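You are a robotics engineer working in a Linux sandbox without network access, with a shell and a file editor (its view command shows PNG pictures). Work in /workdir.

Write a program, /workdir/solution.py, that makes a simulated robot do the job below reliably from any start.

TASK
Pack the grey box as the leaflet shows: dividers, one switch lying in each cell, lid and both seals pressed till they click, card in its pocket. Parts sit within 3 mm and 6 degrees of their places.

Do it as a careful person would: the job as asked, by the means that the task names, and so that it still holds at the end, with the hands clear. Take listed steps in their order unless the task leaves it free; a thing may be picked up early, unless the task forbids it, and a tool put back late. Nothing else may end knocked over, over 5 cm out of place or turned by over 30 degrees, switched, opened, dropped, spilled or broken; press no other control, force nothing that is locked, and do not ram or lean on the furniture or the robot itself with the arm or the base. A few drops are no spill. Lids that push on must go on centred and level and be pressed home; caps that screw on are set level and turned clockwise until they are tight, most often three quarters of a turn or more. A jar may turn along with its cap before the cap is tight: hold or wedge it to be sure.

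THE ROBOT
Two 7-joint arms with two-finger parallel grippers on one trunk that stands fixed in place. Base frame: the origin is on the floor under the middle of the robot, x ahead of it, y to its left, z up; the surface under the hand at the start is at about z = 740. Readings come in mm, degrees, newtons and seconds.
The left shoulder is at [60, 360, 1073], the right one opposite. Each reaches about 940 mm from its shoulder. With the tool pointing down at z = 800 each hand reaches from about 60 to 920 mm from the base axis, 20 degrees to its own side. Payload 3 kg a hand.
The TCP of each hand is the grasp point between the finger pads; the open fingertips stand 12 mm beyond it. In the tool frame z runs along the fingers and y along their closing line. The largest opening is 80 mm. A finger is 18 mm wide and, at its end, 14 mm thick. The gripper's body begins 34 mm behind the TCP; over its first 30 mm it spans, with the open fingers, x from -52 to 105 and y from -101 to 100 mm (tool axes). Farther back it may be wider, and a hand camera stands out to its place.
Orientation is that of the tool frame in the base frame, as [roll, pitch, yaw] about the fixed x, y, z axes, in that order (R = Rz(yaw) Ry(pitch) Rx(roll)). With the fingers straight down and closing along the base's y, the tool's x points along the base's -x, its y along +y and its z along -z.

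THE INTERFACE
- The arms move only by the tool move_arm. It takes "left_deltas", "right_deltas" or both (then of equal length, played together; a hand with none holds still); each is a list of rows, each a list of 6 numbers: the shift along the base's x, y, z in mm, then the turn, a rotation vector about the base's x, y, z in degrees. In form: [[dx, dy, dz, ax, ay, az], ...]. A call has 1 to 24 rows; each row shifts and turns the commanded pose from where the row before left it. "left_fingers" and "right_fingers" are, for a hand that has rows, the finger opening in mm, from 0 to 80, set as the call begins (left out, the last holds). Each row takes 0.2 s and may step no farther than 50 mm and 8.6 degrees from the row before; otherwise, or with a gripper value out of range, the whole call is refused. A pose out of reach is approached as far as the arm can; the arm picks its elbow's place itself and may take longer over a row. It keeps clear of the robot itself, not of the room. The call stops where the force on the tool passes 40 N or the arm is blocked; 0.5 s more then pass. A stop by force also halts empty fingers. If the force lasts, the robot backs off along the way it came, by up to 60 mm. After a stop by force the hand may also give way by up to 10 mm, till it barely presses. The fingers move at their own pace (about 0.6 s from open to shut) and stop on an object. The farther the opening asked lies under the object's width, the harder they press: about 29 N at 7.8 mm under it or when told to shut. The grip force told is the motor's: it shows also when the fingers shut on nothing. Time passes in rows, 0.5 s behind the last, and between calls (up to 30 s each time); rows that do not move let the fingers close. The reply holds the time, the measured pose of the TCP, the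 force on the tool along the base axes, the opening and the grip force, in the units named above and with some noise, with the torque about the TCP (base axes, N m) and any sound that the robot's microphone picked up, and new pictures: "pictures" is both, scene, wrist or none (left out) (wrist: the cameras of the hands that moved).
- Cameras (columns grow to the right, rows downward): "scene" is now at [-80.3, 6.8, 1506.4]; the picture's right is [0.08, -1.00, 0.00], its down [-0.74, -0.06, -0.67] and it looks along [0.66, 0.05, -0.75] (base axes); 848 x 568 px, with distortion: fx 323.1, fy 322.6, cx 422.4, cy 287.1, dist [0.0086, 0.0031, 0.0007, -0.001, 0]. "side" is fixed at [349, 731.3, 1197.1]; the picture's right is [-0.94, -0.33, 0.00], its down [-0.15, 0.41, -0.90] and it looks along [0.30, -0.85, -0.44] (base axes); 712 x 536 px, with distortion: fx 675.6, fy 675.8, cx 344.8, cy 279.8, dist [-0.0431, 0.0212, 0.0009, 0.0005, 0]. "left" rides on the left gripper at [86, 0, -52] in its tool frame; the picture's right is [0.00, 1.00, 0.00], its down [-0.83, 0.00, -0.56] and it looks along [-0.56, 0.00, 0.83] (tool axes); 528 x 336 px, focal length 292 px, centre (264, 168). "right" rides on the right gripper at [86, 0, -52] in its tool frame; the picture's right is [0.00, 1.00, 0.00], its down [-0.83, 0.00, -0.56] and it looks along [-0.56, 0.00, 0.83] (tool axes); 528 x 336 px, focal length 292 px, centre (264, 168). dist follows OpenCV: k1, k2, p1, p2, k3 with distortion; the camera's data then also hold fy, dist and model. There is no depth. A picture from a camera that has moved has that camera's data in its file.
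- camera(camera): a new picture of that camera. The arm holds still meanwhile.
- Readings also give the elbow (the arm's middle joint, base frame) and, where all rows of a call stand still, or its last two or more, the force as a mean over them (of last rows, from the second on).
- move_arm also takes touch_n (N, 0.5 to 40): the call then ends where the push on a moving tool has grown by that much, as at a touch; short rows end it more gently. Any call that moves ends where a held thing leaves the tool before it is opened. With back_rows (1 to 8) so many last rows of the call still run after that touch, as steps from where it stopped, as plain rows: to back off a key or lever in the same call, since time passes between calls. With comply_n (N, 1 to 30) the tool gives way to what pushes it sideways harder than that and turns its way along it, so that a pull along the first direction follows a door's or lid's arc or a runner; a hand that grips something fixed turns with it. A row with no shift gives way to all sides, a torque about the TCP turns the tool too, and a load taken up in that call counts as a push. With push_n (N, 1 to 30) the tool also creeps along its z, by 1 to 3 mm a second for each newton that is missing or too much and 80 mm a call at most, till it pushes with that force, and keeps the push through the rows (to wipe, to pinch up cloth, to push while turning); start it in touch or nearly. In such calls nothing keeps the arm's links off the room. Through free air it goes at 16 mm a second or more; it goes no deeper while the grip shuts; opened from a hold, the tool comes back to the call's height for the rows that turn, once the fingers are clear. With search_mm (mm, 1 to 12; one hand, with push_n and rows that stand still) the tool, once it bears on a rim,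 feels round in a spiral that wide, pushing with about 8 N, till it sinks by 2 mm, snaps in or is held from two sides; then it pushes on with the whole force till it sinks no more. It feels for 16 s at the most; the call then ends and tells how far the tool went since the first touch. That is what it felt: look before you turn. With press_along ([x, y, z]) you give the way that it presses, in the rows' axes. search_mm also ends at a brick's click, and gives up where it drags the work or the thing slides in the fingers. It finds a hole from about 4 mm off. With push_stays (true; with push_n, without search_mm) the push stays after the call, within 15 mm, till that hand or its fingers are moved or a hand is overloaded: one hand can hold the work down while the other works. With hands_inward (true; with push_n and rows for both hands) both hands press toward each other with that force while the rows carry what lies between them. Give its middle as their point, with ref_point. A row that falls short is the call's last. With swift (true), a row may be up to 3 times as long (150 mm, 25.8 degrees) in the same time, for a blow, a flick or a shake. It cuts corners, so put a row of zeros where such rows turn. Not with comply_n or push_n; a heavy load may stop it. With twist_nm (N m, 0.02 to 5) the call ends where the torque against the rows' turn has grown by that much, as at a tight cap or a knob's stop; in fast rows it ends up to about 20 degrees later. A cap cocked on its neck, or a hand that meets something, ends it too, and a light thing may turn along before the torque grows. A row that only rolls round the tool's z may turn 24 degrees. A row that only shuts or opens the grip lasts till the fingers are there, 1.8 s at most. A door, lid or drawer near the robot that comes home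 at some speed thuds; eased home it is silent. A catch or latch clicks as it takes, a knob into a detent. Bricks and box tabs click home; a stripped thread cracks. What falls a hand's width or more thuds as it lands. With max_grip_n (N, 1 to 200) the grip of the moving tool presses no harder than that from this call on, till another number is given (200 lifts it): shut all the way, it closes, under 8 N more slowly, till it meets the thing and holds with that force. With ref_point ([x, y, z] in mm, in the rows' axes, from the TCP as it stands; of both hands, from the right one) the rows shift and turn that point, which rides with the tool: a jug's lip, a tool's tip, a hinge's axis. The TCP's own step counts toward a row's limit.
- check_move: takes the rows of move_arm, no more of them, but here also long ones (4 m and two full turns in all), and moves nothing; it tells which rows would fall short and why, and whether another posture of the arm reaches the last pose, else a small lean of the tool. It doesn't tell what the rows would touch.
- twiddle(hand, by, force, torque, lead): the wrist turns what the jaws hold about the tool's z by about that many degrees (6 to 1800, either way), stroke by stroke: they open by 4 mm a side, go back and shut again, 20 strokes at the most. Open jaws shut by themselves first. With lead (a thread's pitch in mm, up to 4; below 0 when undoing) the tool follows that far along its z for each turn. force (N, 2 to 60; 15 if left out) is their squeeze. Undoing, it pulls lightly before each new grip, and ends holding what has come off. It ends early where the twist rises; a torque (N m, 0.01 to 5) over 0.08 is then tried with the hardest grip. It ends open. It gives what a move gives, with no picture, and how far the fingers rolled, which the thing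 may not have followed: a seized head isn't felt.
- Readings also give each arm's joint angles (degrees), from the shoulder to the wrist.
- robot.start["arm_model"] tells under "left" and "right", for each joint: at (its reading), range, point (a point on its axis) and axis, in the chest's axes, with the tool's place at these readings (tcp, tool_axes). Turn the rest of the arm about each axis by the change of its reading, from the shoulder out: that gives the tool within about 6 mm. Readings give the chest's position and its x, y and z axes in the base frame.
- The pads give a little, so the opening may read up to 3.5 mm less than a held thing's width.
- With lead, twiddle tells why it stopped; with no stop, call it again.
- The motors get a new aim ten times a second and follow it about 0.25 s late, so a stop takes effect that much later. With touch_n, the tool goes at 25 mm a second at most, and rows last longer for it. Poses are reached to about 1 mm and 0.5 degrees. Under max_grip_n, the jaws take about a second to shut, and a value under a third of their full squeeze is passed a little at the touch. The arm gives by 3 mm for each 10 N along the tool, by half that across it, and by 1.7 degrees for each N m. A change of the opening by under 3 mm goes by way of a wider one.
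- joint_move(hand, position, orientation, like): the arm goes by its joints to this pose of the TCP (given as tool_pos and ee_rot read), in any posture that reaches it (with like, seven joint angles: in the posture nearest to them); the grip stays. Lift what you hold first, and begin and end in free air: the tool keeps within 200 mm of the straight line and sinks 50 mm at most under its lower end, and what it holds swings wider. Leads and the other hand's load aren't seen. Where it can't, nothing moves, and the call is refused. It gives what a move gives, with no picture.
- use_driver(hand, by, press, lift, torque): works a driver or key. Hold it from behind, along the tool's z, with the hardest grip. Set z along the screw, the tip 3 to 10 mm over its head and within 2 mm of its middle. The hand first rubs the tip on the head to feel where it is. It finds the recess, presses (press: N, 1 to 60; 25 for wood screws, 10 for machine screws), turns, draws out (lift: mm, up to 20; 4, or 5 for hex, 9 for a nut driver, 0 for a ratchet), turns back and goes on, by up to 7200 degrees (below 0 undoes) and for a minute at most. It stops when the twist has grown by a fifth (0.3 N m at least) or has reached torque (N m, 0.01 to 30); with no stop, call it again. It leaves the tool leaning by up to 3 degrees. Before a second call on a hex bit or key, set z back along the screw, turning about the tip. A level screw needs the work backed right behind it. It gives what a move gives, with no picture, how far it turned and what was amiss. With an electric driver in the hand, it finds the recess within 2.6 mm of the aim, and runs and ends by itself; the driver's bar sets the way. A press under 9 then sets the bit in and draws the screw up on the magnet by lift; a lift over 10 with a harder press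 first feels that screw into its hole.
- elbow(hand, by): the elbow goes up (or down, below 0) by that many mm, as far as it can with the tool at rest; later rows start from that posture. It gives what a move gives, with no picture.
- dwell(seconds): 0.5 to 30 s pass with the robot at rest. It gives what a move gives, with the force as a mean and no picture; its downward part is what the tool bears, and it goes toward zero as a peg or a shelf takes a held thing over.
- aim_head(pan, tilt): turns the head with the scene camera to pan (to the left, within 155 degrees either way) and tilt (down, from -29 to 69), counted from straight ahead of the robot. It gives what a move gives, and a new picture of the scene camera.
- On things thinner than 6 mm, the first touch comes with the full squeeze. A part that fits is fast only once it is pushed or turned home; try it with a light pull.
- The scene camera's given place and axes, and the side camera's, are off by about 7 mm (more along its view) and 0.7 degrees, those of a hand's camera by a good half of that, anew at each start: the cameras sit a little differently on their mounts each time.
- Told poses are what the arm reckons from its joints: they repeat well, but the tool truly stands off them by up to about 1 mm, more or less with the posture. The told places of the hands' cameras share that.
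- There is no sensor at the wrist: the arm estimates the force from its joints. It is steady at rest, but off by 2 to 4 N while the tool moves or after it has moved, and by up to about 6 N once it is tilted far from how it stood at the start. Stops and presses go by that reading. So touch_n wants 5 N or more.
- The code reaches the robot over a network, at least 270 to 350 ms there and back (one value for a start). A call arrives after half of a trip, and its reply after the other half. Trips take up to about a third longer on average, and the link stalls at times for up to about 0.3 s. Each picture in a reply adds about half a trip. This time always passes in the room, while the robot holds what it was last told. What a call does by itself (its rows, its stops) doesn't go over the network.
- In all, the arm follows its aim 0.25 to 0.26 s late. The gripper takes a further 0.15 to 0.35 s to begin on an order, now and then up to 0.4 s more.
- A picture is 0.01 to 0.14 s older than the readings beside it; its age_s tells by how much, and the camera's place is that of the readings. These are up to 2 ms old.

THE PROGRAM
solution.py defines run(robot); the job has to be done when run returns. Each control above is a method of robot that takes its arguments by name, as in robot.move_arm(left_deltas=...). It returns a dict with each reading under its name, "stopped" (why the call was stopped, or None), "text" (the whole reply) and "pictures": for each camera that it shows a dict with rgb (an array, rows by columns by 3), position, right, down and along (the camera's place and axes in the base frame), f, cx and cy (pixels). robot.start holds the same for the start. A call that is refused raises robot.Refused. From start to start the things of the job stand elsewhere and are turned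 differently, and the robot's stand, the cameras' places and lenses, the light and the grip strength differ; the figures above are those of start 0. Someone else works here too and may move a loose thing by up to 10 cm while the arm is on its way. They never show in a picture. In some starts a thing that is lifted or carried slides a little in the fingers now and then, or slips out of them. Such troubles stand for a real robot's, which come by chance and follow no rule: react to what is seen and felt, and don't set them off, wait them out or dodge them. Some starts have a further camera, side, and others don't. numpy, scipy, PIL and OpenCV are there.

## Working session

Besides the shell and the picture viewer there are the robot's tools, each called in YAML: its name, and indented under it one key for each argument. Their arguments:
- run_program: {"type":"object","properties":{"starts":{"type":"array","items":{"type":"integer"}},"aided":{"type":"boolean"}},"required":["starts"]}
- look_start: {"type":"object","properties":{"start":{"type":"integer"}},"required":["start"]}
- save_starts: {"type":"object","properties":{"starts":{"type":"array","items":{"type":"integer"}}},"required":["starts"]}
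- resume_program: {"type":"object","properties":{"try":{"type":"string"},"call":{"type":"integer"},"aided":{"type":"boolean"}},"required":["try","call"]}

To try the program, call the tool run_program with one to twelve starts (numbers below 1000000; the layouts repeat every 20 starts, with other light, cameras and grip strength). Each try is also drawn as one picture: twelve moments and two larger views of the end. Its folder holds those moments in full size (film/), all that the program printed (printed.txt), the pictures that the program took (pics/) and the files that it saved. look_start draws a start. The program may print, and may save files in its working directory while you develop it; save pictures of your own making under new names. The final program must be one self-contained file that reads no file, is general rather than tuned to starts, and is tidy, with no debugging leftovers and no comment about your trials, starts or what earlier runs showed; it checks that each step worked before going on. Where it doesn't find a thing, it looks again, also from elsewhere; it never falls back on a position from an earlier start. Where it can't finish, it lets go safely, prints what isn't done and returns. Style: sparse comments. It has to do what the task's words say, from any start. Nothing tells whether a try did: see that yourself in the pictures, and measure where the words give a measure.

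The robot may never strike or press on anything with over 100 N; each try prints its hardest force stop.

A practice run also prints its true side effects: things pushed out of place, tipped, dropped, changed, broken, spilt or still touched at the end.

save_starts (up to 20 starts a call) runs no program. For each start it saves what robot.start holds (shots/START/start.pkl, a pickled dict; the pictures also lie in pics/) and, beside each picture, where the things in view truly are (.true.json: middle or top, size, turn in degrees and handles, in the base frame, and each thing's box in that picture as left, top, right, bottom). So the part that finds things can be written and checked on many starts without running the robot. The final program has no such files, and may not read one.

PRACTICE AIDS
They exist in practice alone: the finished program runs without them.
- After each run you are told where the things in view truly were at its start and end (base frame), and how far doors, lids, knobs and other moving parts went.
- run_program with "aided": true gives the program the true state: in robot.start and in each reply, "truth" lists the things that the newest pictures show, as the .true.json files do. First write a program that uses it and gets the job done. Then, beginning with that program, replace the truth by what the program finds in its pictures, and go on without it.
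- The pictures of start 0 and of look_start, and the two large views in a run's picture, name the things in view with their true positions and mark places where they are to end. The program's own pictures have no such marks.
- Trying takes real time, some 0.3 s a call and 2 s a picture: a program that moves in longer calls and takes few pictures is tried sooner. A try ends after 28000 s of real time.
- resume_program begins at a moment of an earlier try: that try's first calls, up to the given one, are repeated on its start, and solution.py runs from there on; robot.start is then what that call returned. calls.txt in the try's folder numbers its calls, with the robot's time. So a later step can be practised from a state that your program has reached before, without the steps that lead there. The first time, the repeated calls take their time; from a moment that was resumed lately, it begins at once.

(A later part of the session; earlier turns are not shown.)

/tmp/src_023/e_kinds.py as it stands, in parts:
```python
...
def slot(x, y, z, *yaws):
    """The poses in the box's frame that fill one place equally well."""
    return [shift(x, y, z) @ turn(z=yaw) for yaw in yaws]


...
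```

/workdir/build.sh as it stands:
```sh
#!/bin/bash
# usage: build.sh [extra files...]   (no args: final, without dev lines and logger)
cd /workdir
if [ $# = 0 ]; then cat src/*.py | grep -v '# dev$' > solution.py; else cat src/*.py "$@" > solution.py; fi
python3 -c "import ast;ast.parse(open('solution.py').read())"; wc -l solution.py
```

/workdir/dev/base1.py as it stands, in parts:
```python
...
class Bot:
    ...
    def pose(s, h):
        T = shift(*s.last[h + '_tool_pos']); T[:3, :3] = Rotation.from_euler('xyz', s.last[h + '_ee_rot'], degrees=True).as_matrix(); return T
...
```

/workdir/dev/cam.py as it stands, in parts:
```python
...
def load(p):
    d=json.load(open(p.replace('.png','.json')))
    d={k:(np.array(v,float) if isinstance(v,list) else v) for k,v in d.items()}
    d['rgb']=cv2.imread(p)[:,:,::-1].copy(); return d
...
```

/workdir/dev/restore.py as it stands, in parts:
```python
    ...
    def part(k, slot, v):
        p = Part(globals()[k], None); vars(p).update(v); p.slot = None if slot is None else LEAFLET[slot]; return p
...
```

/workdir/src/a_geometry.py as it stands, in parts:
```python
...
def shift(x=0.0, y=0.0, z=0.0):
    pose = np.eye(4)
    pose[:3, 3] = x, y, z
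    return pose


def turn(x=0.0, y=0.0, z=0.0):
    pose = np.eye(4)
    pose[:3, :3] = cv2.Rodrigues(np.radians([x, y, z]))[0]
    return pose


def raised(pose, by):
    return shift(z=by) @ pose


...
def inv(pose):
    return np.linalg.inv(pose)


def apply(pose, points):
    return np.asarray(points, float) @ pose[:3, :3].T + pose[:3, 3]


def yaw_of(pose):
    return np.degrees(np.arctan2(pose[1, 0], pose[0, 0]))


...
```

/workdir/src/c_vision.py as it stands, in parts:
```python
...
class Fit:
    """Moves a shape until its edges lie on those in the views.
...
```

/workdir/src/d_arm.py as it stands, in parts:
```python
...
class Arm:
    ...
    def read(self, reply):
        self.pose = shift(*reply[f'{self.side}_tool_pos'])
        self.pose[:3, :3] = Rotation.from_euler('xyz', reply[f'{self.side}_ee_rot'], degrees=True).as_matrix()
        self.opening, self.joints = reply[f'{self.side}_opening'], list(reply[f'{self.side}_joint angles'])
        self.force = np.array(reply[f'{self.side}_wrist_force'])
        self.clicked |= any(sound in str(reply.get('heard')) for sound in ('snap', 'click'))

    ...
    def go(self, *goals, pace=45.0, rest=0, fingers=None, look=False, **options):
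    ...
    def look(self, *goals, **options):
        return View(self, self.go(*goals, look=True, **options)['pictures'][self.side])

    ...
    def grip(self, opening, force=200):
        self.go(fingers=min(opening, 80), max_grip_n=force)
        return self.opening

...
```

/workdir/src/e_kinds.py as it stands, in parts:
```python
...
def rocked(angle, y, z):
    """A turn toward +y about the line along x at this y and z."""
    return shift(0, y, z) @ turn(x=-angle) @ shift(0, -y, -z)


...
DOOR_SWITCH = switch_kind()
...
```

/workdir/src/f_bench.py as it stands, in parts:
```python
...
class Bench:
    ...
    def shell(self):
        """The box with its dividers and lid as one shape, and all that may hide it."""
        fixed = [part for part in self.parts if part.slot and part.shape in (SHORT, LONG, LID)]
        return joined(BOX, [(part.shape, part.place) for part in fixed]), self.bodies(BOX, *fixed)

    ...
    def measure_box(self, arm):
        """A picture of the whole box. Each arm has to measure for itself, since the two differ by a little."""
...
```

```bash
cd /workdir; cat dev/x1.py dev/x2.py dev/x3.py | cut -c1-220; ls runs | tr '\n' ' '; for r in runs/01[3-9]* runs/02[01]*; do echo "== $r"; head -c 1500 $r/printed.txt; done
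```

```text
def _run(robot):
    P = Packer(robot); a = P.arms[0]; b = P.bench
    F = [f for f in pickle.load(open('/workdir/runs/010_start8/log.pkl', 'rb'))[1] if f[0] == 70]
    a.mount = F[0][3]; b.box = F[1][2]; b.box = shift(*b.box[:3, 3]) @ turn(z=yaw_of(b.box))
    part = Part(DOOR_SWITCH, F[0][2]); part.grasp = DOOR_SWITCH.grasps[0][0]; b.loose = [part]
    b.packed = [(SHORT, shift(x, 0, 4) @ turn(z=90)) for x in (-32, 32)] + [(LONG, shift(z=4))]
    def at(y, h): return b.box @ shift(-64.33, 28.25 + y, 4 + h) @ part.grasp
    def see(tag):
        v = a.look(); part.pose = a.pose @ inv(part.grasp); b.track_box(v); t = six_of(inv(b.box) @ a.pose)[:3]
        note(tag, 'tool in box', t, 'open', a.opening, 'room', t[1] - 1.5 - a.opening / 2, 'at tool z', t[2] - 36, 'box', b.box[:2, 3], a.force)
    def at(y, h, r): return b.box @ shift(-64.33, y - 2.4, 4 + h) @ turn(x=-r) @ shift(y=2.4) @ part.grasp
    for y, r, o in ((28.25, 6, 10.5), (28.25, 6, 10.5), (-28.25, 6, 10.5), (-28.25, 6, 10.5), (-28.25, 9, 10.5), (-28.25, 13, 12)):
        a.go(raised(a.aim, 775 + 38 - a.aim[2, 3]), at(y, 45, 0), pace=15); a.feel(at(y, 20, r)); a.feel(at(y, 0, r)); see(f'{y} {r} before')
        a.grip(o); see('after')
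        v = a.look(a.aim @ shift(z=-12), at(y, 60, 0), pace=10); part.pose = b.box @ shift(-64.33, y, 4); b.track_box(v); b.track(v, part)
        note('RES', six_of(inv(b.box @ shift(-64.33, y, 4)) @ part.pose), [(t['centre'], t['yaw'], t['tilt']) for t in LOG[-1][2]['truth'] if t['centre'][2] > 752 and ('finished' in t['name'] or 'grey' in t['name'])])
        part.pose = shift(*part.pose[:2, 3], 744) @ turn(z=yaw_of(part.pose))
        a.go(raised(part.pose @ part.grasp, 30), fingers=12, rest=5); a.feel(raised(part.pose @ part.grasp, 12)); a.feel(part.pose @ part.grasp); a.grip(0)
def _snapshot(): pass
def _run(robot):
    P = Packer(robot); a = P.arms[1]
    def say(f): r = LOG[-1][2]; print(f, r.get('heard'), a.pose[:3, 3], a.force, [(t['centre'][2], t['foot_top_z']) for t in r.get('truth', []) if 'lid' in t['name']])
    for f in (10, 20, 25, 28, 30):
        a.press(f); say(f)
    for k in range(3):
        if not a.clicked: a.read(robot.move_arm(right_deltas=[[0, 0, -0.9, 0, 0, 0], [0] * 6])); say('step')
    a.press(2); say(2)
    a.grip(25); say('open'); a.go(raised(a.aim, 30), pace=10); say('up')
def _snapshot(): pass
RESUME = ('026_start13', 285)
def experiment(P):
    a = min(P.arms, key=lambda a: a.pose[2, 3]); b = P.bench
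    def say(f): r = LOG[-1][2]; print(f, r.get('heard'), a.pose[:3, 3], a.force, r[a.side + '_wrist_torque'], [(t['centre'][2], t['tilt'], t['foot_top_z']) for t in r.get('truth', []) if 'lid' in t['name']])
    a.press(4); say(4); a.press(4); say(4); a.press(4); say(4)
    for f in (10, 15, 20, 24, 27, 30):
        a.press(f); say(f)
        a.go(shift(*a.force[:2] * 0.13) @ a.aim, rest=3); say('  side')
        if a.clicked: break
    a.press(4); say(4)
002_start4 003_start14 004_start14 005_start14 006_start9 007_start0 007_start9 008_start8 009_start8 010_start8 011_start8 012_start8 013_start8 014_start8 015_start8 016_start8 017_start8 018_start8 019_start8 020_start8 021_start8 022_start0 022_start4 022_start8 023_start1 023_start2 023_start3 023_start4 023_start5 023_start6 023_start7 023_start8 024_start2 025_start2 026_start13 026_start15 026_start16 026_start9 027_start13 028_start0 029_start0 030_start10 030_start11 030_start12 030_start14 030_start17 030_start18 030_start19 031_start10 031_start11 031_start12 031_start13 031_start14 031_start15 031_start17 031_start9 032_start10 033_start0 033_start15 033_start16 033_start18 == runs/013_start8
~~~~~~~~~^^^^^^^^^^^^^^^^^^^^^^
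  File "solution.py", line 872, in pack_once
    bench.use(arm)
    ~~~~~~~~~^^^^^
  File "solution.py", line 653, in use
    other.park()
    ~~~~~~~~~~^^
  File "solution.py", line 562, in park
    self.go(*self.way(place, 130))
    ~~~~~~~^^^^^^^^^^^^^^^^^^^^^^^
  File "solution.py", line 522, in go
    reply = self.robot.move_arm(**{f'{self.side}_deltas': rows[first:first + 24]}, **options)
  File "solution.py", line 965, in call
    out = getattr(self._r, name)(**kw); self._keep(name, kw, out); return out
  File "solution.py", line 990, in call
    assert s.old[s.i][0] == name, (s.i, name)
           ^^^^^^^^^^^^^^^^^^^^^
AssertionError: (16, 'move_arm')

cpu 22 s, calls 16
== runs/014_start8
OR_SWITCH, [shift(x, y, 4)], self.insert_switch)
    ~~~~~~~~~^^^^^^^^^^^^^^^^^^^^^^^^^^^^^^^^^^^^^^^^^^^^^^^^^^^
  File "solution.py", line 857, in pack
    return self.pack_once(kind, places, insert)
           ~~~~~~~~~~~~~~^^^^^^^^^^^^^^^^^^^^^^
  File "solution.py", line 875, in pack_once
    self.pick(arm, part, grasp)
    ~~~~~~~~~^^^^^^^^^^^^^^^^^^
  File "solution.py", line 833, in pick
    view = arm.look(*arm.way(raised(part.pose @ grasp, 70), 90), fingers=80)
  File "solution.py", line 535, in look
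    return View(self, self.go(*goals, look=True, **options)['pictures'][self.side])
                      ~~~~~~~~~~~~~~~~~~~~~~~~~~~~~~~~~~~~~~~~~~~~~~~~~^^^^^^^^^^^
KeyError: 'left'

cpu 23 s, calls 66
== runs/015_start8
cpu 1 s, calls 36
== runs/016_start8
cpu 1 s, calls 49
== runs/017_start8
cpu 2 s, calls 70
== runs/018_start8
cpu 2 s, calls 113
== runs/019_start8
cpu 2 s, calls 67
== runs/020_start8
12 None [537.8  56.2 794.8] [ 1.3 -4.2 11.5] 12.9 [([680.0, -38.0, 752.0], 0), ([537.0, 56.0, 780.0], 2)]
18 None [537.9  56.4 794.7] [-0.1 -5.2 17.5] 12.9 [([680.0, -38.0, 752.0], 0), ([537.0, 56.0, 780.0], 2)]
22 None [538.1  56.6 794.6] [-1.4 -6.3 21.8] 12.9 [([680.0, -38.0, 752.0], 0), ([537.0, 56.0, 780.0], 2)]
26 None [538.4  56.9 794.5] [-1.6 -5.8 25.6] 12.9 [([680.0, -38.0, 752.0], 0), ([538.0, 57.0, 780.0], 2)]
30 None [538.6  57.4 794.6] [-3.5 -6.7 29.3] 12.9 [([680.0, -38.0, 752.0], 0), ([538.0, 57.0, 780.0], 2)]
[('grey returnable box', [530.0, -53.0, 760.0], 0), ('yellow box lid', [536.0, -53.0, 786.0], 0), ('red push seal', [680.0, -38.0, 752.0], 0), ('red push seal', [539.0, 57.0, 779.0], 0)]
cpu 0 s, calls 8
== runs/021_start8
[537.8  56.1 802.2] snap
4 None [537.9  56.1 802.2] [ 3.2 -1.3  3.9] 0.0 [([538.0, 56.0, 778.0], 0)]
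8 None [537.9  56.2 802.1] [ 1.5 -3.1  8.3] 0.0 [([538.0, 56.0, 778.0], 0)]
12 None [538.   56.3 802. ] [-1.  -4.8 12.9] 0.0 [([538.0, 56.0, 778.0], 0)]
18 None [538.2  56.6 802. ] [ 0.6 -4.7 18.4] 0.0 [([538.0, 56.0, 778.0], 0)]
24 None [538.4  58.7 801.4] [-0.6 -2.4 22.7] 0.0 [([538.0, 58.0, 777.0], 2)]
[('grey returnable box', [530.0, -53.0, 760.0], 0, [740.0, 780.0]), ('yellow box lid', [536.0, -53.0, 786.0], 0, [774.0, 799.0]), ('red push seal', [680.0, -38.0, 752.0], 0, [740.0, 765.0]), ('red push seal', [538.0, 57.0, 778.0], 0, [765.0, 790.0])]
cpu 0 s, calls 11
```

```bash
cd /workdir; python3 - <<'E'
import pickle
for d in ('015','016','017','018'):
    L=pickle.load(open(f'runs/{d}_start8/log.pkl','rb'))[0]; print('==',d); t=L[0][2]['time_s']; out=[]
    for n,k,o in L[1:]:
        s='left' if 'left_deltas' in k or n!='move_arm' else 'right'
        if s+'_opening' not in o: continue
        rows=k.get(s+'_deltas',[]); mv=any(any(r) for r in rows)
        if s+'_fingers' in k or d=='018': out.append(f"{k.get(s+'_fingers','-')}{'m' if mv else ''}{len(rows) if len(rows)>1 else ''}{'/%g'%k['max_grip_n'] if k.get('max_grip_n',200)!=200 else ''}>{o[s+'_opening']}({o['time_s']-t:.1f})")
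        t=o['time_s']
    print(' '.join(out))
E
```

```text
== 015
11.0>11.3(1.8) 0.0>7.4(1.5) 8.5>8.1(1.8) 0.0>7.1(1.5) 5.0>7.6(1.9) 8.5>9.2(1.8) 0.0>7.1(1.7) 14.0>13.8(2.1)
== 016
8.4>9.4(1.9) 0.0>7.4(1.5) 9.3>9.2(1.9) 0.0>7.1(1.5) 10.0>10.1(1.9) 0.0>7.1(1.5) 12.0>12.2(1.7) 0.0>7.4(1.9) 13.0>13.1(1.8) 0.0>7.4(1.7) 15.0>15.2(1.7) 0.0>7.4(1.6) 0.0/3>7.8(1.8) 11.0>10.8(1.6) 0.0>7.6(2.0) 5.0>7.6(1.3) 8.6>9.2(2.0) 0.0>7.1(1.5) 11.0m6>11.3(2.3) 0.0>7.4(1.7)
== 017
0.0/3>7.8(1.8) 10.3/3>11.0(1.6) 0.0>7.4(1.7) 5.0>7.6(1.9) 9.3>8.5(1.6) 0.0>7.4(1.7) 10.3/3>14.7(2.0) 0.0>7.4(1.7) 0.0/3>7.8(1.8) 10.700000000000001/3>14.5(1.7) 0.0>7.1(1.5) 5.0>7.6(1.9) 9.700000000000001>9.9(1.6) 0.0>7.4(1.7) 10.700000000000001/3>10.3(1.8) 0.0>7.4(1.6) 0.0/3>7.8(1.9) 11.100000000000001/3>14.5(1.7) 0.0>7.4(1.7) 5.0>7.6(1.8) 10.100000000000001>10.3(1.8) 0.0>7.4(1.5) 11.100000000000001/3>10.8(2.1) 0.0>7.4(1.7) 0.0/3>7.8(1.8) 11.5/3>15.4(1.8) 0.0>7.4(1.5) 5.0>7.6(1.7) 10.5>10.8(1.6) 0.0>7.4(1.7) 11.5/3>16.8(2.3) 0.0>7.4(1.5)
== 018
-m7>7.1(2.3) -m11>7.1(3.1) ->7.1(1.0) 13.6>13.1(2.0) ->13.1(1.1) 0.0>7.1(1.5) -m4>7.1(1.6) ->7.1(1.1) 14.0>14.3(1.7) ->14.3(1.1) 0.0>7.1(1.7) -m4>7.1(1.6) ->7.1(1.1) 14.5>14.0(2.1) ->14.0(1.0) 0.0>7.4(1.5) -m>7.4(1.1) ->7.1(1.1) 15.0>15.2(1.8) ->15.2(1.1) 0.0>7.4(2.1) -m3>7.4(1.4) ->7.4(1.1) 16.0>16.1(1.7) ->16.1(1.1) 0.0>7.1(1.7) -m3>7.1(1.4) ->7.1(1.1) 13.6>13.1(1.7) ->13.1(1.0) 0.0>7.1(1.7) -m>7.1(1.1) ->7.1(1.1) 14.0>14.3(2.0) ->14.3(1.0) 0.0>7.4(1.5) -m2>7.4(1.2) ->7.4(1.1) 14.5>14.3(1.7) ->14.3(1.0) 0.0>7.4(1.7) -m2>7.4(1.3) ->7.4(1.1) 15.0>20.7(2.3) ->14.7(1.0) 0.0>7.4(1.7) -m4>7.4(1.6) ->7.4(1.1) 16.0>16.1(1.7) ->16.3(1.0) 0.0>7.4(1.7) -m2>7.4(1.3) 11.0m>11.3(1.5) 0.0>7.4(1.3) 11.0m>11.3(1.6) 0.0>7.4(1.4) 11.0m>11.3(1.6) 0.0>7.1(1.4) 11.0m>11.3(1.6) 0.0>7.1(1.4) 11.0m>11.3(1.6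) 0.0>7.1(1.5) 11.0m>11.3(1.5) 0.0>7.1(1.5) 11.0m>11.3(1.6) 0.0>7.1(1.4) 11.0m2>11.3(1.8) 0.0>7.1(1.2) 11.0m2>11.3(1.8) 0.0>7.4(1.5) 11.0m2>11.3(1.7) 0.0>7.4(1.3) 15.0m>15.4(1.4) 0.0>7.4(1.5) 15.0m>15.4(1.6) 0.0>7.4(1.3) 15.0m>15.4(1.7) 0.0>7.4(1.4) 15.0m>15.2(1.5) 0.0>7.1(1.5) 15.0m>15.2(1.6) 0.0>7.1(1.3) 15.0m>15.2(1.7) 0.0>7.1(1.5) 15.0m>15.2(1.7) 0.0>7.1(1.3) 15.0m2>15.2(1.7) 0.0>7.1(1.4) 15.0m2>15.2(1.6) 0.0>7.1(1.5) 15.0m2>15.2(1.7) 0.0>7.1(1.4) 25.0m>20.2(5.9) 0.0>7.1(1.4) 25.0m>20.7(5.9) 0.0>7.1(1.7) 25.0m>23.0(1.3) 0.0>7.1(1.4) 25.0m>22.8(1.7) 0.0>7.4(1.4) 25.0m>22.3(1.5) 0.0>7.4(1.7) 25.0m>22.5(1.2) 0.0>7.1(1.5) 25.0m>22.8(1.4) 0.0>7.1(1.5) 25.0m2>22.5(1.7) 0.0>7.1(1.4) 25.0m2>22.8(1.7) 0.0>7.4(1.4) 25.0m2>22.3(1.5) 0.0>7.4(1.5)
```

```bash
cd /workdir; cat > dev/x5.py <<'E'

RESUME = ('033_start16', 173)
def _snapshot(): pass
def experiment(P):
    a = P.arms[0]; b = P.bench; part = a.load; a.load = None; place = P.slot.places[0]; b.measured_by = a
    def see():
        v = a.look(); part.pose = a.pose @ inv(part.grasp); shell, blinds = b.shell()
        f = Fit([v], shell, b.box, (0.3, 3, 0.1, 0.05, 0.05, 1.5), blinds, shift(*a.pose[:3, 3]) @ turn(z=yaw_of(b.box))); b.box = f.pose
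        return apply(inv(b.box), a.pose[:3, 3])[1] - 22.15
    V = {'base': [dict(fingers=10.5)], '8.4': [dict(fingers=8.4)], '10.5/1': [dict(fingers=10.5, max_grip_n=1)], '8.4/1': [dict(fingers=8.4, max_grip_n=1)],
         '0/1,10.5': [dict(fingers=0, max_grip_n=1), dict(fingers=11)], '7,10.5': [dict(fingers=7), dict(fingers=10.7)], 'swift': [dict(fingers=10.5, swift=True)],
         'rows': [dict(fingers=10.5, rest=10)], 'touch': [dict(fingers=10.5, touch_n=5)], '7.8': [dict(fingers=7.8)], '7,7.8': [dict(fingers=7), dict(fingers=7.9)], '13.6': [dict(fingers=13.6)]}
    for name, calls in V.items():
        out = []
        for k in range(5):
            a.go(raised(b.box @ place @ part.grasp, 0.3), pace=3, rest=1); y0 = see()
            for kw in calls: a.go(**kw)
            o = a.opening; y1 = see(); out.append(f'{y0:.1f}>{y1:.1f}({o},{a.opening})'); a.grip(0)
        print(name, *out, a.opening)
E
./build.sh dev/logger.py dev/x5.py dev/restore.py
```

```text
1678 solution.py
```

resume_program:
  try: "033_start16"
  call: 173
  aided: true

```text
start 16: the program ran to its end; ended at 370 s after 0 calls; force stops 0; side effects: pk switch is still touched; picture: runs/034_start16/film.png
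truly, at the start (base frame, mm): grey returnable box middle [664.0, -96.0, 760.0], turned -90.0 degrees; short divider middle [519.0, -198.0, 759.0], turned -90.0 degrees; short divider middle [485.0, -198.0, 759.0], turned -90.0 degrees; long divider middle [553.0, -198.0, 759.0], turned -90.0 degrees; finished switch middle [838.0, 236.0, 751.0], turned 6.0 degrees; finished switch middle [785.0, -27.0, 751.0], turned 59.0 degrees; finished switch middle [662.0, 189.0, 751.0], turned -81.0 degrees; finished switch middle [678.0, 90.0, 751.0], turned -24.0 degrees; finished switch middle [744.0, 163.0, 751.0], turned 89.0 degrees; finished switch middle [758.0, 80.0, 751.0], turned -16.0 degrees; pink kanban card middle [450.0, -198.0, 768.0], turned -90.0 degrees; yellow box lid middle [514.0, 53.0, 753.0], turned -91.0 degrees; red push seal middle [798.0, -129.0, 752.0], turned -67.0 degrees; red push seal middle [577.0, -94.0, 752.0], turned 120.0 degrees; long cream post middle [532.0, 360.0, 787.0], turned -90.0 degrees; small yellow bin middle [538.0, 278.0, 761.0], turned 3.0 degrees
truly, at the end (base frame, mm): grey returnable box middle [666.0, -95.0, 760.0], turned -90.0 degrees; short divider middle [672.0, -63.0, 760.0], turned -180.0 degrees; short divider middle [672.0, -127.0, 760.0], turned -180.0 degrees; long divider middle [672.0, -95.0, 760.0], turned -90.0 degrees; finished switch middle [838.0, 236.0, 751.0], turned 6.0 degrees; finished switch middle [785.0, -27.0, 751.0], turned 59.0 degrees; finished switch middle [701.0, -30.0, 755.0], turned -90.0 degrees; finished switch middle [678.0, 90.0, 751.0], turned -24.0 degrees; finished switch middle [744.0, 163.0, 751.0], turned 89.0 degrees; finished switch middle [758.0, 80.0, 751.0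], turned -16.0 degrees; pink kanban card middle [450.0, -198.0, 768.0], turned -90.0 degrees; yellow box lid middle [514.0, 53.0, 753.0], turned -91.0 degrees; red push seal middle [798.0, -129.0, 752.0], turned -67.0 degrees; red push seal middle [577.0, -94.0, 752.0], turned 120.0 degrees; leaflet middle [954.0, -64.0, 873.0], turned -98.0 degrees; first cover tip middle [690.0, -578.0, 758.0], slid to 0.0 (shut 0.0, open 4.0)
truly, parts that move: first cover tip slides from 0 (shut) to 4 (open) mm: 0 at the start, 0 to 0 on the way, 0 at the end
Traceback (most recent call last):
  File "solution.py", line 1633, in run
    _run(Logged(robot))
    ~~~~^^^^^^^^^^^^^^^
  File "solution.py", line 1678, in _run
    def _run(robot): experiment(restore(Packer(robot), *RESUME))
                     ~~~~~~~~~~^^^^^^^^^^^^^^^^^^^^^^^^^^^^^^^^^
  File "solution.py", line 1647, in experiment
    a = P.arms[0]; b = P.bench; part = a.load; a.load = None; place = P.slot.places[0]; b.measured_by = a
                                                                      ^^^^^^^^^^^^^
AttributeError: 'NoneType' object has no attribute 'places'


cpu 0 s, calls 1
```

```bash
cd /workdir; sed -i "s/RESUME = ('033_start16', 173)/RESUME = ('033_start16', 172)/; s/b.measured_by = a$/b.measured_by = a; a.aim = a.pose/" dev/x5.py; ./build.sh dev/logger.py dev/x5.py dev/restore.py
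```

```text
1678 solution.py
```

resume_program:
  try: "033_start16"
  call: 173
  aided: true

```text
start 16: the program ran to its end; ended at 828 s after 315 calls; force stops 0; side effects: pk switch is still touched; picture: runs/035_start16/film.png
truly, at the start (base frame, mm): grey returnable box middle [664.0, -96.0, 760.0], turned -90.0 degrees; short divider middle [519.0, -198.0, 759.0], turned -90.0 degrees; short divider middle [485.0, -198.0, 759.0], turned -90.0 degrees; long divider middle [553.0, -198.0, 759.0], turned -90.0 degrees; finished switch middle [838.0, 236.0, 751.0], turned 6.0 degrees; finished switch middle [785.0, -27.0, 751.0], turned 59.0 degrees; finished switch middle [662.0, 189.0, 751.0], turned -81.0 degrees; finished switch middle [678.0, 90.0, 751.0], turned -24.0 degrees; finished switch middle [744.0, 163.0, 751.0], turned 89.0 degrees; finished switch middle [758.0, 80.0, 751.0], turned -16.0 degrees; pink kanban card middle [450.0, -198.0, 768.0], turned -90.0 degrees; yellow box lid middle [514.0, 53.0, 753.0], turned -91.0 degrees; red push seal middle [798.0, -129.0, 752.0], turned -67.0 degrees; red push seal middle [577.0, -94.0, 752.0], turned 120.0 degrees; long cream post middle [532.0, 360.0, 787.0], turned -90.0 degrees; small yellow bin middle [538.0, 278.0, 761.0], turned 3.0 degrees
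truly, at the end (base frame, mm): grey returnable box middle [623.0, -98.0, 760.0], turned -53.0 degrees; short divider middle [608.0, -69.0, 760.0], turned -143.0 degrees; short divider middle [646.0, -120.0, 760.0], turned -143.0 degrees; long divider middle [627.0, -95.0, 760.0], turned -53.0 degrees; finished switch middle [838.0, 236.0, 751.0], turned 6.0 degrees; finished switch middle [785.0, -27.0, 751.0], turned 59.0 degrees; finished switch middle [608.0, -22.0, 755.0], turned -52.0 degrees; finished switch middle [678.0, 90.0, 751.0], turned -24.0 degrees; finished switch middle [744.0, 163.0, 751.0], turned 89.0 degrees; finished switch middle [758.0, 80.0, 751.0], turned -16.0 degrees; pink kanban card middle [450.0, -198.0, 768.0], turned -90.0 degrees; yellow box lid middle [486.0, 56.0, 753.0], turned -104.0 degrees; red push seal middle [798.0, -129.0, 752.0], turned -67.0 degrees; red push seal middle [540.0, -105.0, 752.0], turned 79.0 degrees; first cover tip middle [690.0, -578.0, 758.0], slid to 0.0 (shut 0.0, open 4.0); second cover tip middle [690.0, -514.0, 758.0], slid to 0.0 (shut 0.0, open 4.0)
truly, parts that move: first cover tip slides from 0 (shut) to 4 (open) mm: 0 at the start, 0 to 0 on the way, 0 at the end; second cover tip slides from 0 (shut) to 4 (open) mm: 0 at the start, 0 to 0 on the way, 0 at the end
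base 0.3>3.6(10.4,10.4) 0.5>3.5(10.1,10.1) 0.9>0.3(10.1,10.1) 0.3>3.7(10.1,10.1) 0.4>3.7(10.1,10.1) 7.3
8.4 0.7>3.1(8.1,8.1) 0.7>3.5(8.7,8.7) 0.5>4.0(8.1,8.1) 0.4>3.7(8.1,8.1) 0.4>4.5(8.1,8.1) 7.3
10.5/1 -0.1>4.1(8.4,10.4) 0.5>0.5(10.1,10.1) 0.5>3.5(13.2,10.1) 0.6>3.9(15.4,9.0) 0.2>3.2(10.1,10.1) 7.3
8.4/1 0.8>3.1(19.6,7.8) 0.6>3.5(17.1,7.8) 0.1>3.7(9.8,9.0) 0.7>3.6(15.7,9.2) 0.3>3.4(15.1,8.1) 7.3
0/1,10.5 0.9>2.7(10.9,10.9) 0.5>0.6(10.9,10.9) 0.6>2.6(9.0,11.5) 0.6>2.6(11.5,10.1) 0.1>2.8(13.7,10.6) 7.3
7,10.5 0.5>2.0(11.2,11.2) 0.6>0.5(11.2,11.2) 0.5>1.4(11.2,11.2) -0.1>-0.1(11.2,11.2) -0.1>-0.1(11.2,11.2) 7.3
swift -0.1>0.4(10.4,10.4) 0.3>0.3(10.1,10.1) 0.3>0.9(10.1,10.1) 0.0>0.0(10.1,10.1) 0.0>0.9(11.2,11.2) 7.0
rows -0.5>-0.4(10.9,10.9) -0.5>0.1(11.2,11.2) -0.0>0.3(10.9,10.9) 0.2>0.1(10.9,10.9) 0.1>0.6(10.9,10.9) 7.0
touch 0.1>0.6(10.9,11.2) 0.6>-0.3(10.1,10.1) -0.2>-0.0(10.1,10.1) 0.2>1.7(10.1,10.1) 0.2>0.3(10.4,10.4) 7.3
7.8 0.2>0.9(7.8,8.1) 0.4>0.5(8.4,8.4) 0.6>0.4(7.8,7.8) 0.4>0.7(7.8,7.8) 0.7>1.2(7.8,7.8) 7.0
7,7.8 0.9>0.1(7.8,7.8) 0.2>0.1(7.8,7.8) 0.2>0.2(7.8,7.8) 0.2>0.2(7.8,7.8) 0.2>0.2(7.8,7.6) 7.0
13.6 0.2>1.0(13.7,13.7) 1.0>0.6(14.0,14.0) 0.5>0.7(14.0,14.0) 0.7>0.8(14.0,14.0) 0.7>0.8(14.0,14.0) 7.0

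cpu 14 s, calls 316
```

```bash
cd /workdir; python3 - <<'E'
s=open('dev/x5.py').read(); s=s[:s.index("    V = {")]
s+='''    V = {'base': [dict(fingers=10.5)], '7,10.7': [dict(fingers=7), dict(fingers=10.7)], 'swift': [dict(fingers=10.5, swift=True)],
         'rows': [dict(fingers=10.5, rest=10)], 'touch': [dict(fingers=10.5, touch_n=5)], '7.8': [dict(fingers=7.8)], '7,7.9': [dict(fingers=7), dict(fingers=7.9)], '7,8.6': [dict(fingers=7), dict(fingers=8.6)], '13.6': [dict(fingers=13.6)]}
    out = {n: [] for n in V}; home = b.box @ place
    for k in range(5):
        for name, calls in V.items():
            a.go(raised(home @ shift(y=6.2) @ part.grasp, 1), pace=3, rest=1); a.go(raised(home @ shift(y=-0.3) @ part.grasp, 0.3), pace=3, rest=1); b.box = home @ inv(place); y0 = see()
            for kw in calls: a.go(**kw)
            o = a.opening; y1 = see(); out[name].append(f'{y0:.1f}>{y1:.1f}({o})'); a.grip(0)
    for n in V: print(n, *out[n])
'''
open('dev/x5.py','w').write(s)
E
./build.sh dev/logger.py dev/x5.py dev/restore.py
```

```text
1677 solution.py
```

resume_program:
  try: "033_start16"
  call: 173
  aided: true

```text
start 16: the program ran to its end; ended at 798 s after 285 calls; force stops 0; side effects: pk switch is still touched; picture: runs/036_start16/film.png
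truly, at the start (base frame, mm): grey returnable box middle [664.0, -96.0, 760.0], turned -90.0 degrees; short divider middle [519.0, -198.0, 759.0], turned -90.0 degrees; short divider middle [485.0, -198.0, 759.0], turned -90.0 degrees; long divider middle [553.0, -198.0, 759.0], turned -90.0 degrees; finished switch middle [838.0, 236.0, 751.0], turned 6.0 degrees; finished switch middle [785.0, -27.0, 751.0], turned 59.0 degrees; finished switch middle [662.0, 189.0, 751.0], turned -81.0 degrees; finished switch middle [678.0, 90.0, 751.0], turned -24.0 degrees; finished switch middle [744.0, 163.0, 751.0], turned 89.0 degrees; finished switch middle [758.0, 80.0, 751.0], turned -16.0 degrees; pink kanban card middle [450.0, -198.0, 768.0], turned -90.0 degrees; yellow box lid middle [514.0, 53.0, 753.0], turned -91.0 degrees; red push seal middle [798.0, -129.0, 752.0], turned -67.0 degrees; red push seal middle [577.0, -94.0, 752.0], turned 120.0 degrees; long cream post middle [532.0, 360.0, 787.0], turned -90.0 degrees; small yellow bin middle [538.0, 278.0, 761.0], turned 3.0 degrees
truly, at the end (base frame, mm): grey returnable box middle [659.0, -86.0, 760.0], turned -94.0 degrees; short divider middle [667.0, -55.0, 760.0], turned 176.0 degrees; short divider middle [663.0, -118.0, 760.0], turned 176.0 degrees; long divider middle [665.0, -86.0, 760.0], turned -94.0 degrees; finished switch middle [838.0, 236.0, 751.0], turned 6.0 degrees; finished switch middle [785.0, -27.0, 751.0], turned 59.0 degrees; finished switch middle [699.0, -24.0, 755.0], turned -89.0 degrees; finished switch middle [678.0, 90.0, 751.0], turned -24.0 degrees; finished switch middle [744.0, 163.0, 751.0], turned 89.0 degrees; finished switch middle [758.0, 80.0, 751.0],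 turned -16.0 degrees; pink kanban card middle [450.0, -198.0, 768.0], turned -90.0 degrees; yellow box lid middle [514.0, 53.0, 753.0], turned -91.0 degrees; red push seal middle [798.0, -129.0, 752.0], turned -67.0 degrees; red push seal middle [577.0, -94.0, 752.0], turned 120.0 degrees; leaflet middle [954.0, -64.0, 873.0], turned -98.0 degrees; first cover tip middle [690.0, -578.0, 758.0], slid to 0.0 (shut 0.0, open 4.0)
truly, parts that move: first cover tip slides from 0 (shut) to 4 (open) mm: 0 at the start, 0 to 0 on the way, 0 at the end
base -0.4>3.4(10.4) 0.7>3.6(10.1) 1.0>3.4(10.1) 1.0>1.3(10.1) 1.7>1.7(10.1)
7,10.7 -1.0>1.0(10.1) 0.1>0.1(10.1) 1.4>1.4(10.1) 1.2>3.6(10.1) 1.4>1.5(10.1)
swift 0.0>-0.1(10.1) 0.0>3.7(10.1) 0.8>3.9(10.1) 0.3>0.4(10.1) 1.4>2.1(10.1)
rows -0.5>3.6(10.1) 0.3>0.3(10.1) 0.9>3.8(10.1) 0.3>3.7(10.1) 1.5>2.2(10.1)
touch 0.5>3.8(10.1) 0.3>3.4(10.1) 1.0>3.5(10.1) 0.8>3.7(10.1) 1.3>3.8(10.1)
7.8 -0.3>3.9(7.6) 0.2>4.1(8.1) 1.3>4.2(8.7) 1.8>3.5(8.4) 1.1>3.9(8.1)
7,7.9 0.0>3.9(8.1) 0.4>4.2(7.6) 0.2>4.1(8.1) 1.4>3.8(8.4) 2.5>4.6(8.1)
7,8.6 -0.1>3.9(8.1) 0.6>4.1(8.1) 1.1>4.1(8.1) 1.9>3.7(8.4) 1.3>4.5(8.7)
13.6 0.2>3.7(13.2) 0.6>2.8(13.2) 0.7>3.9(13.2) 1.6>3.6(13.2) 1.5>3.6(13.2)

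cpu 12 s, calls 286
```

```bash
cd /workdir; cat > dev/x6.py <<'E'

RESUME = ('033_start16', 172)
def _snapshot(): pass
def experiment(P):
    a = P.arms[0]; b = P.bench; part = a.load; a.load = None; b.measured_by = a; a.aim = a.pose
    a.grip(10.5); a.go(a.aim @ shift(z=-16), raised(a.aim, 50), pace=10); b.measure_box(a); grasp = DOOR_SWITCH.grasps[0].grasp
    def see(cell, pose):
        v = a.look(); shell, blinds = b.shell()
        f = Fit([v], shell, b.box, (0.3, 3, 0.1, 0.05, 0.05, 1.5), blinds, shift(*a.pose[:3, 3]) @ turn(z=yaw_of(b.box))); b.box = f.pose
        return apply(inv(b.box @ cell), a.pose[:3, 3])[1] - pose[1, 3]
    for row in (1, -1):
        for up in (0, 2):
            for rock in (4, 7, 10):
                out = []; cell = shift(0, 28.25 * row, 4); pose = rocked(rock, -2.4, 0) @ raised(grasp, up); mid = 4.8 - 0.6 * row - 0.5 * rock
                for side in (-1, 1, -1, 1):
                    goal = b.box @ cell @ shift(y=mid + 3.5 * side) @ pose
                    a.go(goal, pace=10, rest=1) if a.aim[2, 3] < 780 else (a.go(raised(goal, 40), fingers=20), a.grip(7.4), a.go(goal, pace=10, rest=1))
                    a.go(fingers=8.2); y1 = see(cell, pose); out.append(f'{y1:.1f}({a.opening})')
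                    a.go(raised(a.aim, 40), pace=15)
                print(row, up, rock, f'{mid:.1f}', *out)
E
./build.sh dev/logger.py dev/x6.py dev/restore.py
```

```text
1679 solution.py
```

resume_program:
  try: "033_start16"
  call: 173
  aided: true

```text
start 16: the program ran to its end; ended at 394 s after 12 calls; force stops 0; side effects: none; picture: runs/037_start16/film.png
truly, at the start (base frame, mm): grey returnable box middle [664.0, -96.0, 760.0], turned -90.0 degrees; short divider middle [519.0, -198.0, 759.0], turned -90.0 degrees; short divider middle [485.0, -198.0, 759.0], turned -90.0 degrees; long divider middle [553.0, -198.0, 759.0], turned -90.0 degrees; finished switch middle [838.0, 236.0, 751.0], turned 6.0 degrees; finished switch middle [785.0, -27.0, 751.0], turned 59.0 degrees; finished switch middle [662.0, 189.0, 751.0], turned -81.0 degrees; finished switch middle [678.0, 90.0, 751.0], turned -24.0 degrees; finished switch middle [744.0, 163.0, 751.0], turned 89.0 degrees; finished switch middle [758.0, 80.0, 751.0], turned -16.0 degrees; pink kanban card middle [450.0, -198.0, 768.0], turned -90.0 degrees; yellow box lid middle [514.0, 53.0, 753.0], turned -91.0 degrees; red push seal middle [798.0, -129.0, 752.0], turned -67.0 degrees; red push seal middle [577.0, -94.0, 752.0], turned 120.0 degrees; long cream post middle [532.0, 360.0, 787.0], turned -90.0 degrees; small yellow bin middle [538.0, 278.0, 761.0], turned 3.0 degrees
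truly, at the end (base frame, mm): grey returnable box middle [665.0, -95.0, 760.0], turned -90.0 degrees; short divider middle [670.0, -63.0, 760.0], turned -180.0 degrees; short divider middle [670.0, -127.0, 760.0], turned 180.0 degrees; long divider middle [670.0, -95.0, 760.0], turned -90.0 degrees; finished switch middle [838.0, 236.0, 751.0], turned 6.0 degrees; finished switch middle [785.0, -27.0, 751.0], turned 59.0 degrees; finished switch middle [699.0, -30.0, 755.0], turned -90.0 degrees; finished switch middle [678.0, 90.0, 751.0], turned -24.0 degrees; finished switch middle [744.0, 163.0, 751.0], turned 89.0 degrees; finished switch middle [758.0, 80.0, 751.0], turned -16.0 degrees; pink kanban card middle [450.0, -198.0, 768.0], turned -90.0 degrees; yellow box lid middle [514.0, 53.0, 753.0], turned -91.0 degrees; red push seal middle [798.0, -129.0, 752.0], turned -67.0 degrees; red push seal middle [577.0, -94.0, 752.0], turned 120.0 degrees; leaflet middle [954.0, -64.0, 873.0], turned -98.0 degrees; first cover tip middle [690.0, -578.0, 758.0], slid to 0.0 (shut 0.0, open 4.0)
truly, parts that move: first cover tip slides from 0 (shut) to 4 (open) mm: 0 at the start, 0 to 0 on the way, 0 at the end
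on.py", line 1633, in run
    _run(Logged(robot))
    ~~~~^^^^^^^^^^^^^^^
  File "solution.py", line 1679, in _run
    def _run(robot): experiment(restore(Packer(robot), *RESUME))
                     ~~~~~~~~~~^^^^^^^^^^^^^^^^^^^^^^^^^^^^^^^^^
  File "solution.py", line 1659, in experiment
    a.go(goal, pace=10, rest=1) if a.aim[2, 3] < 780 else (a.go(raised(goal, 40), fingers=20), a.grip(7.4), a.go(goal, pace=10, rest=1))
                                                                                                            ~~~~^^^^^^^^^^^^^^^^^^^^^^^
  File "solution.py", line 715, in go
    raise Trouble(f'the {self.side} arm fell short')
<run_path>.Trouble: the left arm fell short


cpu 1 s, calls 13
```

```bash
cd /workdir; python3 - <<'E'
import pickle
L=pickle.load(open('runs/037_start16/log.pkl','rb'))[0]
for n,k,o in L[1:]: print(k.get('left_fingers'),len(k['left_deltas']),o['left_tool_pos'],o['left_ee_rot'],o['left_opening'],o['left_wrist_force'],o['stopped'])
print(L[-1][2]['text'])
E
```

```text
10.5 1 [698.4, -44.3, 771.3] [-170.6, 0.8, 89.6] 10.1 [-0.3, 0.3, 2.4] None
None 6 [698.4, -43.6, 821.1] [-170.5, 0.8, 89.6] 10.4 [0.8, 0.1, -1.8] None
80.0 16 [653.0, -94.0, 878.6] [-179.9, -0.3, -179.9] 80.1 [0.9, 0.9, 0.1] None
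20.0 12 [692.8, -110.1, 810.5] [-175.9, 0.1, 89.6] 20.2 [0.3, 0.2, 0.5] None
7.4 1 [692.7, -109.8, 810.4] [-175.9, 0.1, 89.8] 6.7 [-0.1, -0.2, 0.2] None
None 5 [692.3, -109.7, 770.1] [-175.9, 0.1, 89.8] 6.7 [0.9, 0.2, -1.3] None
8.2 1 [692.3, -109.8, 770.3] [-175.9, 0.1, 89.8] 6.7 [0.9, 0.2, -1.2] None
None 1 [692.3, -109.8, 770.2] [-175.9, 0.1, 89.8] 6.7 [1.1, 0.1, -1.3] None
None 3 [692.3, -110.4, 810.2] [-175.9, 0.1, 89.8] 6.7 [0.5, 0.2, -0.1] None
20.0 1 [699.4, -109.1, 809.6] [-175.8, 0.0, 89.8] 19.6 [0.0, -1.1, 0.4] None
7.4 1 [699.4, -109.5, 810.2] [-175.8, 0.0, 89.8] 7.3 [0.4, -1.5, 0.0] None
None 5 [698.3, -107.7, 781.1] [-176.1, 0.2, 89.8] 7.3 [0.0, -0.1, 0.4] None
time_s: 393.4
left_tool_pos: [698.3, -107.7, 781.1]
left_ee_rot: [-176.1, 0.2, 89.8]
left_wrist_force: [0.0, -0.1, 0.4]
left_wrist_torque: [0.03, 0.27, -0.01]
left_opening: 7.3
left_grip_force: 0.2
left_joint angles: [31.8, 83.3, 15.2, 24.8, -13.2, 75.7, -52.5]
left_elbow: [323.1, 171.1, 1031.1]
left hand out of reach, approached as far as the arm can: row 4 (row 4: the arm is stretched; short by 10.0 mm and 0.0 degrees)
right_tool_pos: [499.8, -559.0, 1009.7]
right_ee_rot: [180.0, 0.2, -179.6]
right_wrist_force: [0.2, 0.5, 2.7]
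right_wrist_torque: [0.03, -0.08, 0.02]
right_opening: 80.1
right_grip_force: 0.0
right_joint angles: [-20.4, -6.7, -3.9, 136.1, -0.4, 50.4, -24.5]
right_elbow: [100.1, -380.9, 1396.0]
left joints allow a turn about the tool's z of: [160.0, -180.0]
chest position: [-0.0, -0.1, 1072.9]
chest axes: [[1.0, 0.0, 0.0], [0.0, 1.0, 0.0], [0.0, 0.0, 1.0]]
head pan, tilt: [-4.5, 48.2]
```

```bash
cd /workdir; ls; wc -l src/*; cat build.sh
```

```text
build.sh
dev
pics
runs
shots
solution.py
src
start0
  190 src/a_geometry.py
   90 src/b_models.py
  358 src/c_vision.py
  144 src/d_arm.py
  124 src/e_kinds.py
  284 src/f_bench.py
  124 src/g_plan.py
  272 src/h_task.py
 1586 total
#!/bin/bash
# usage: build.sh [extra files...]   (no args: final, without dev lines and logger)
cd /workdir
if [ $# = 0 ]; then cat src/*.py | grep -v '# dev$' > solution.py; else cat src/*.py "$@" > solution.py; fi
python3 -c "import ast;ast.parse(open('solution.py').read())"; wc -l solution.py
```

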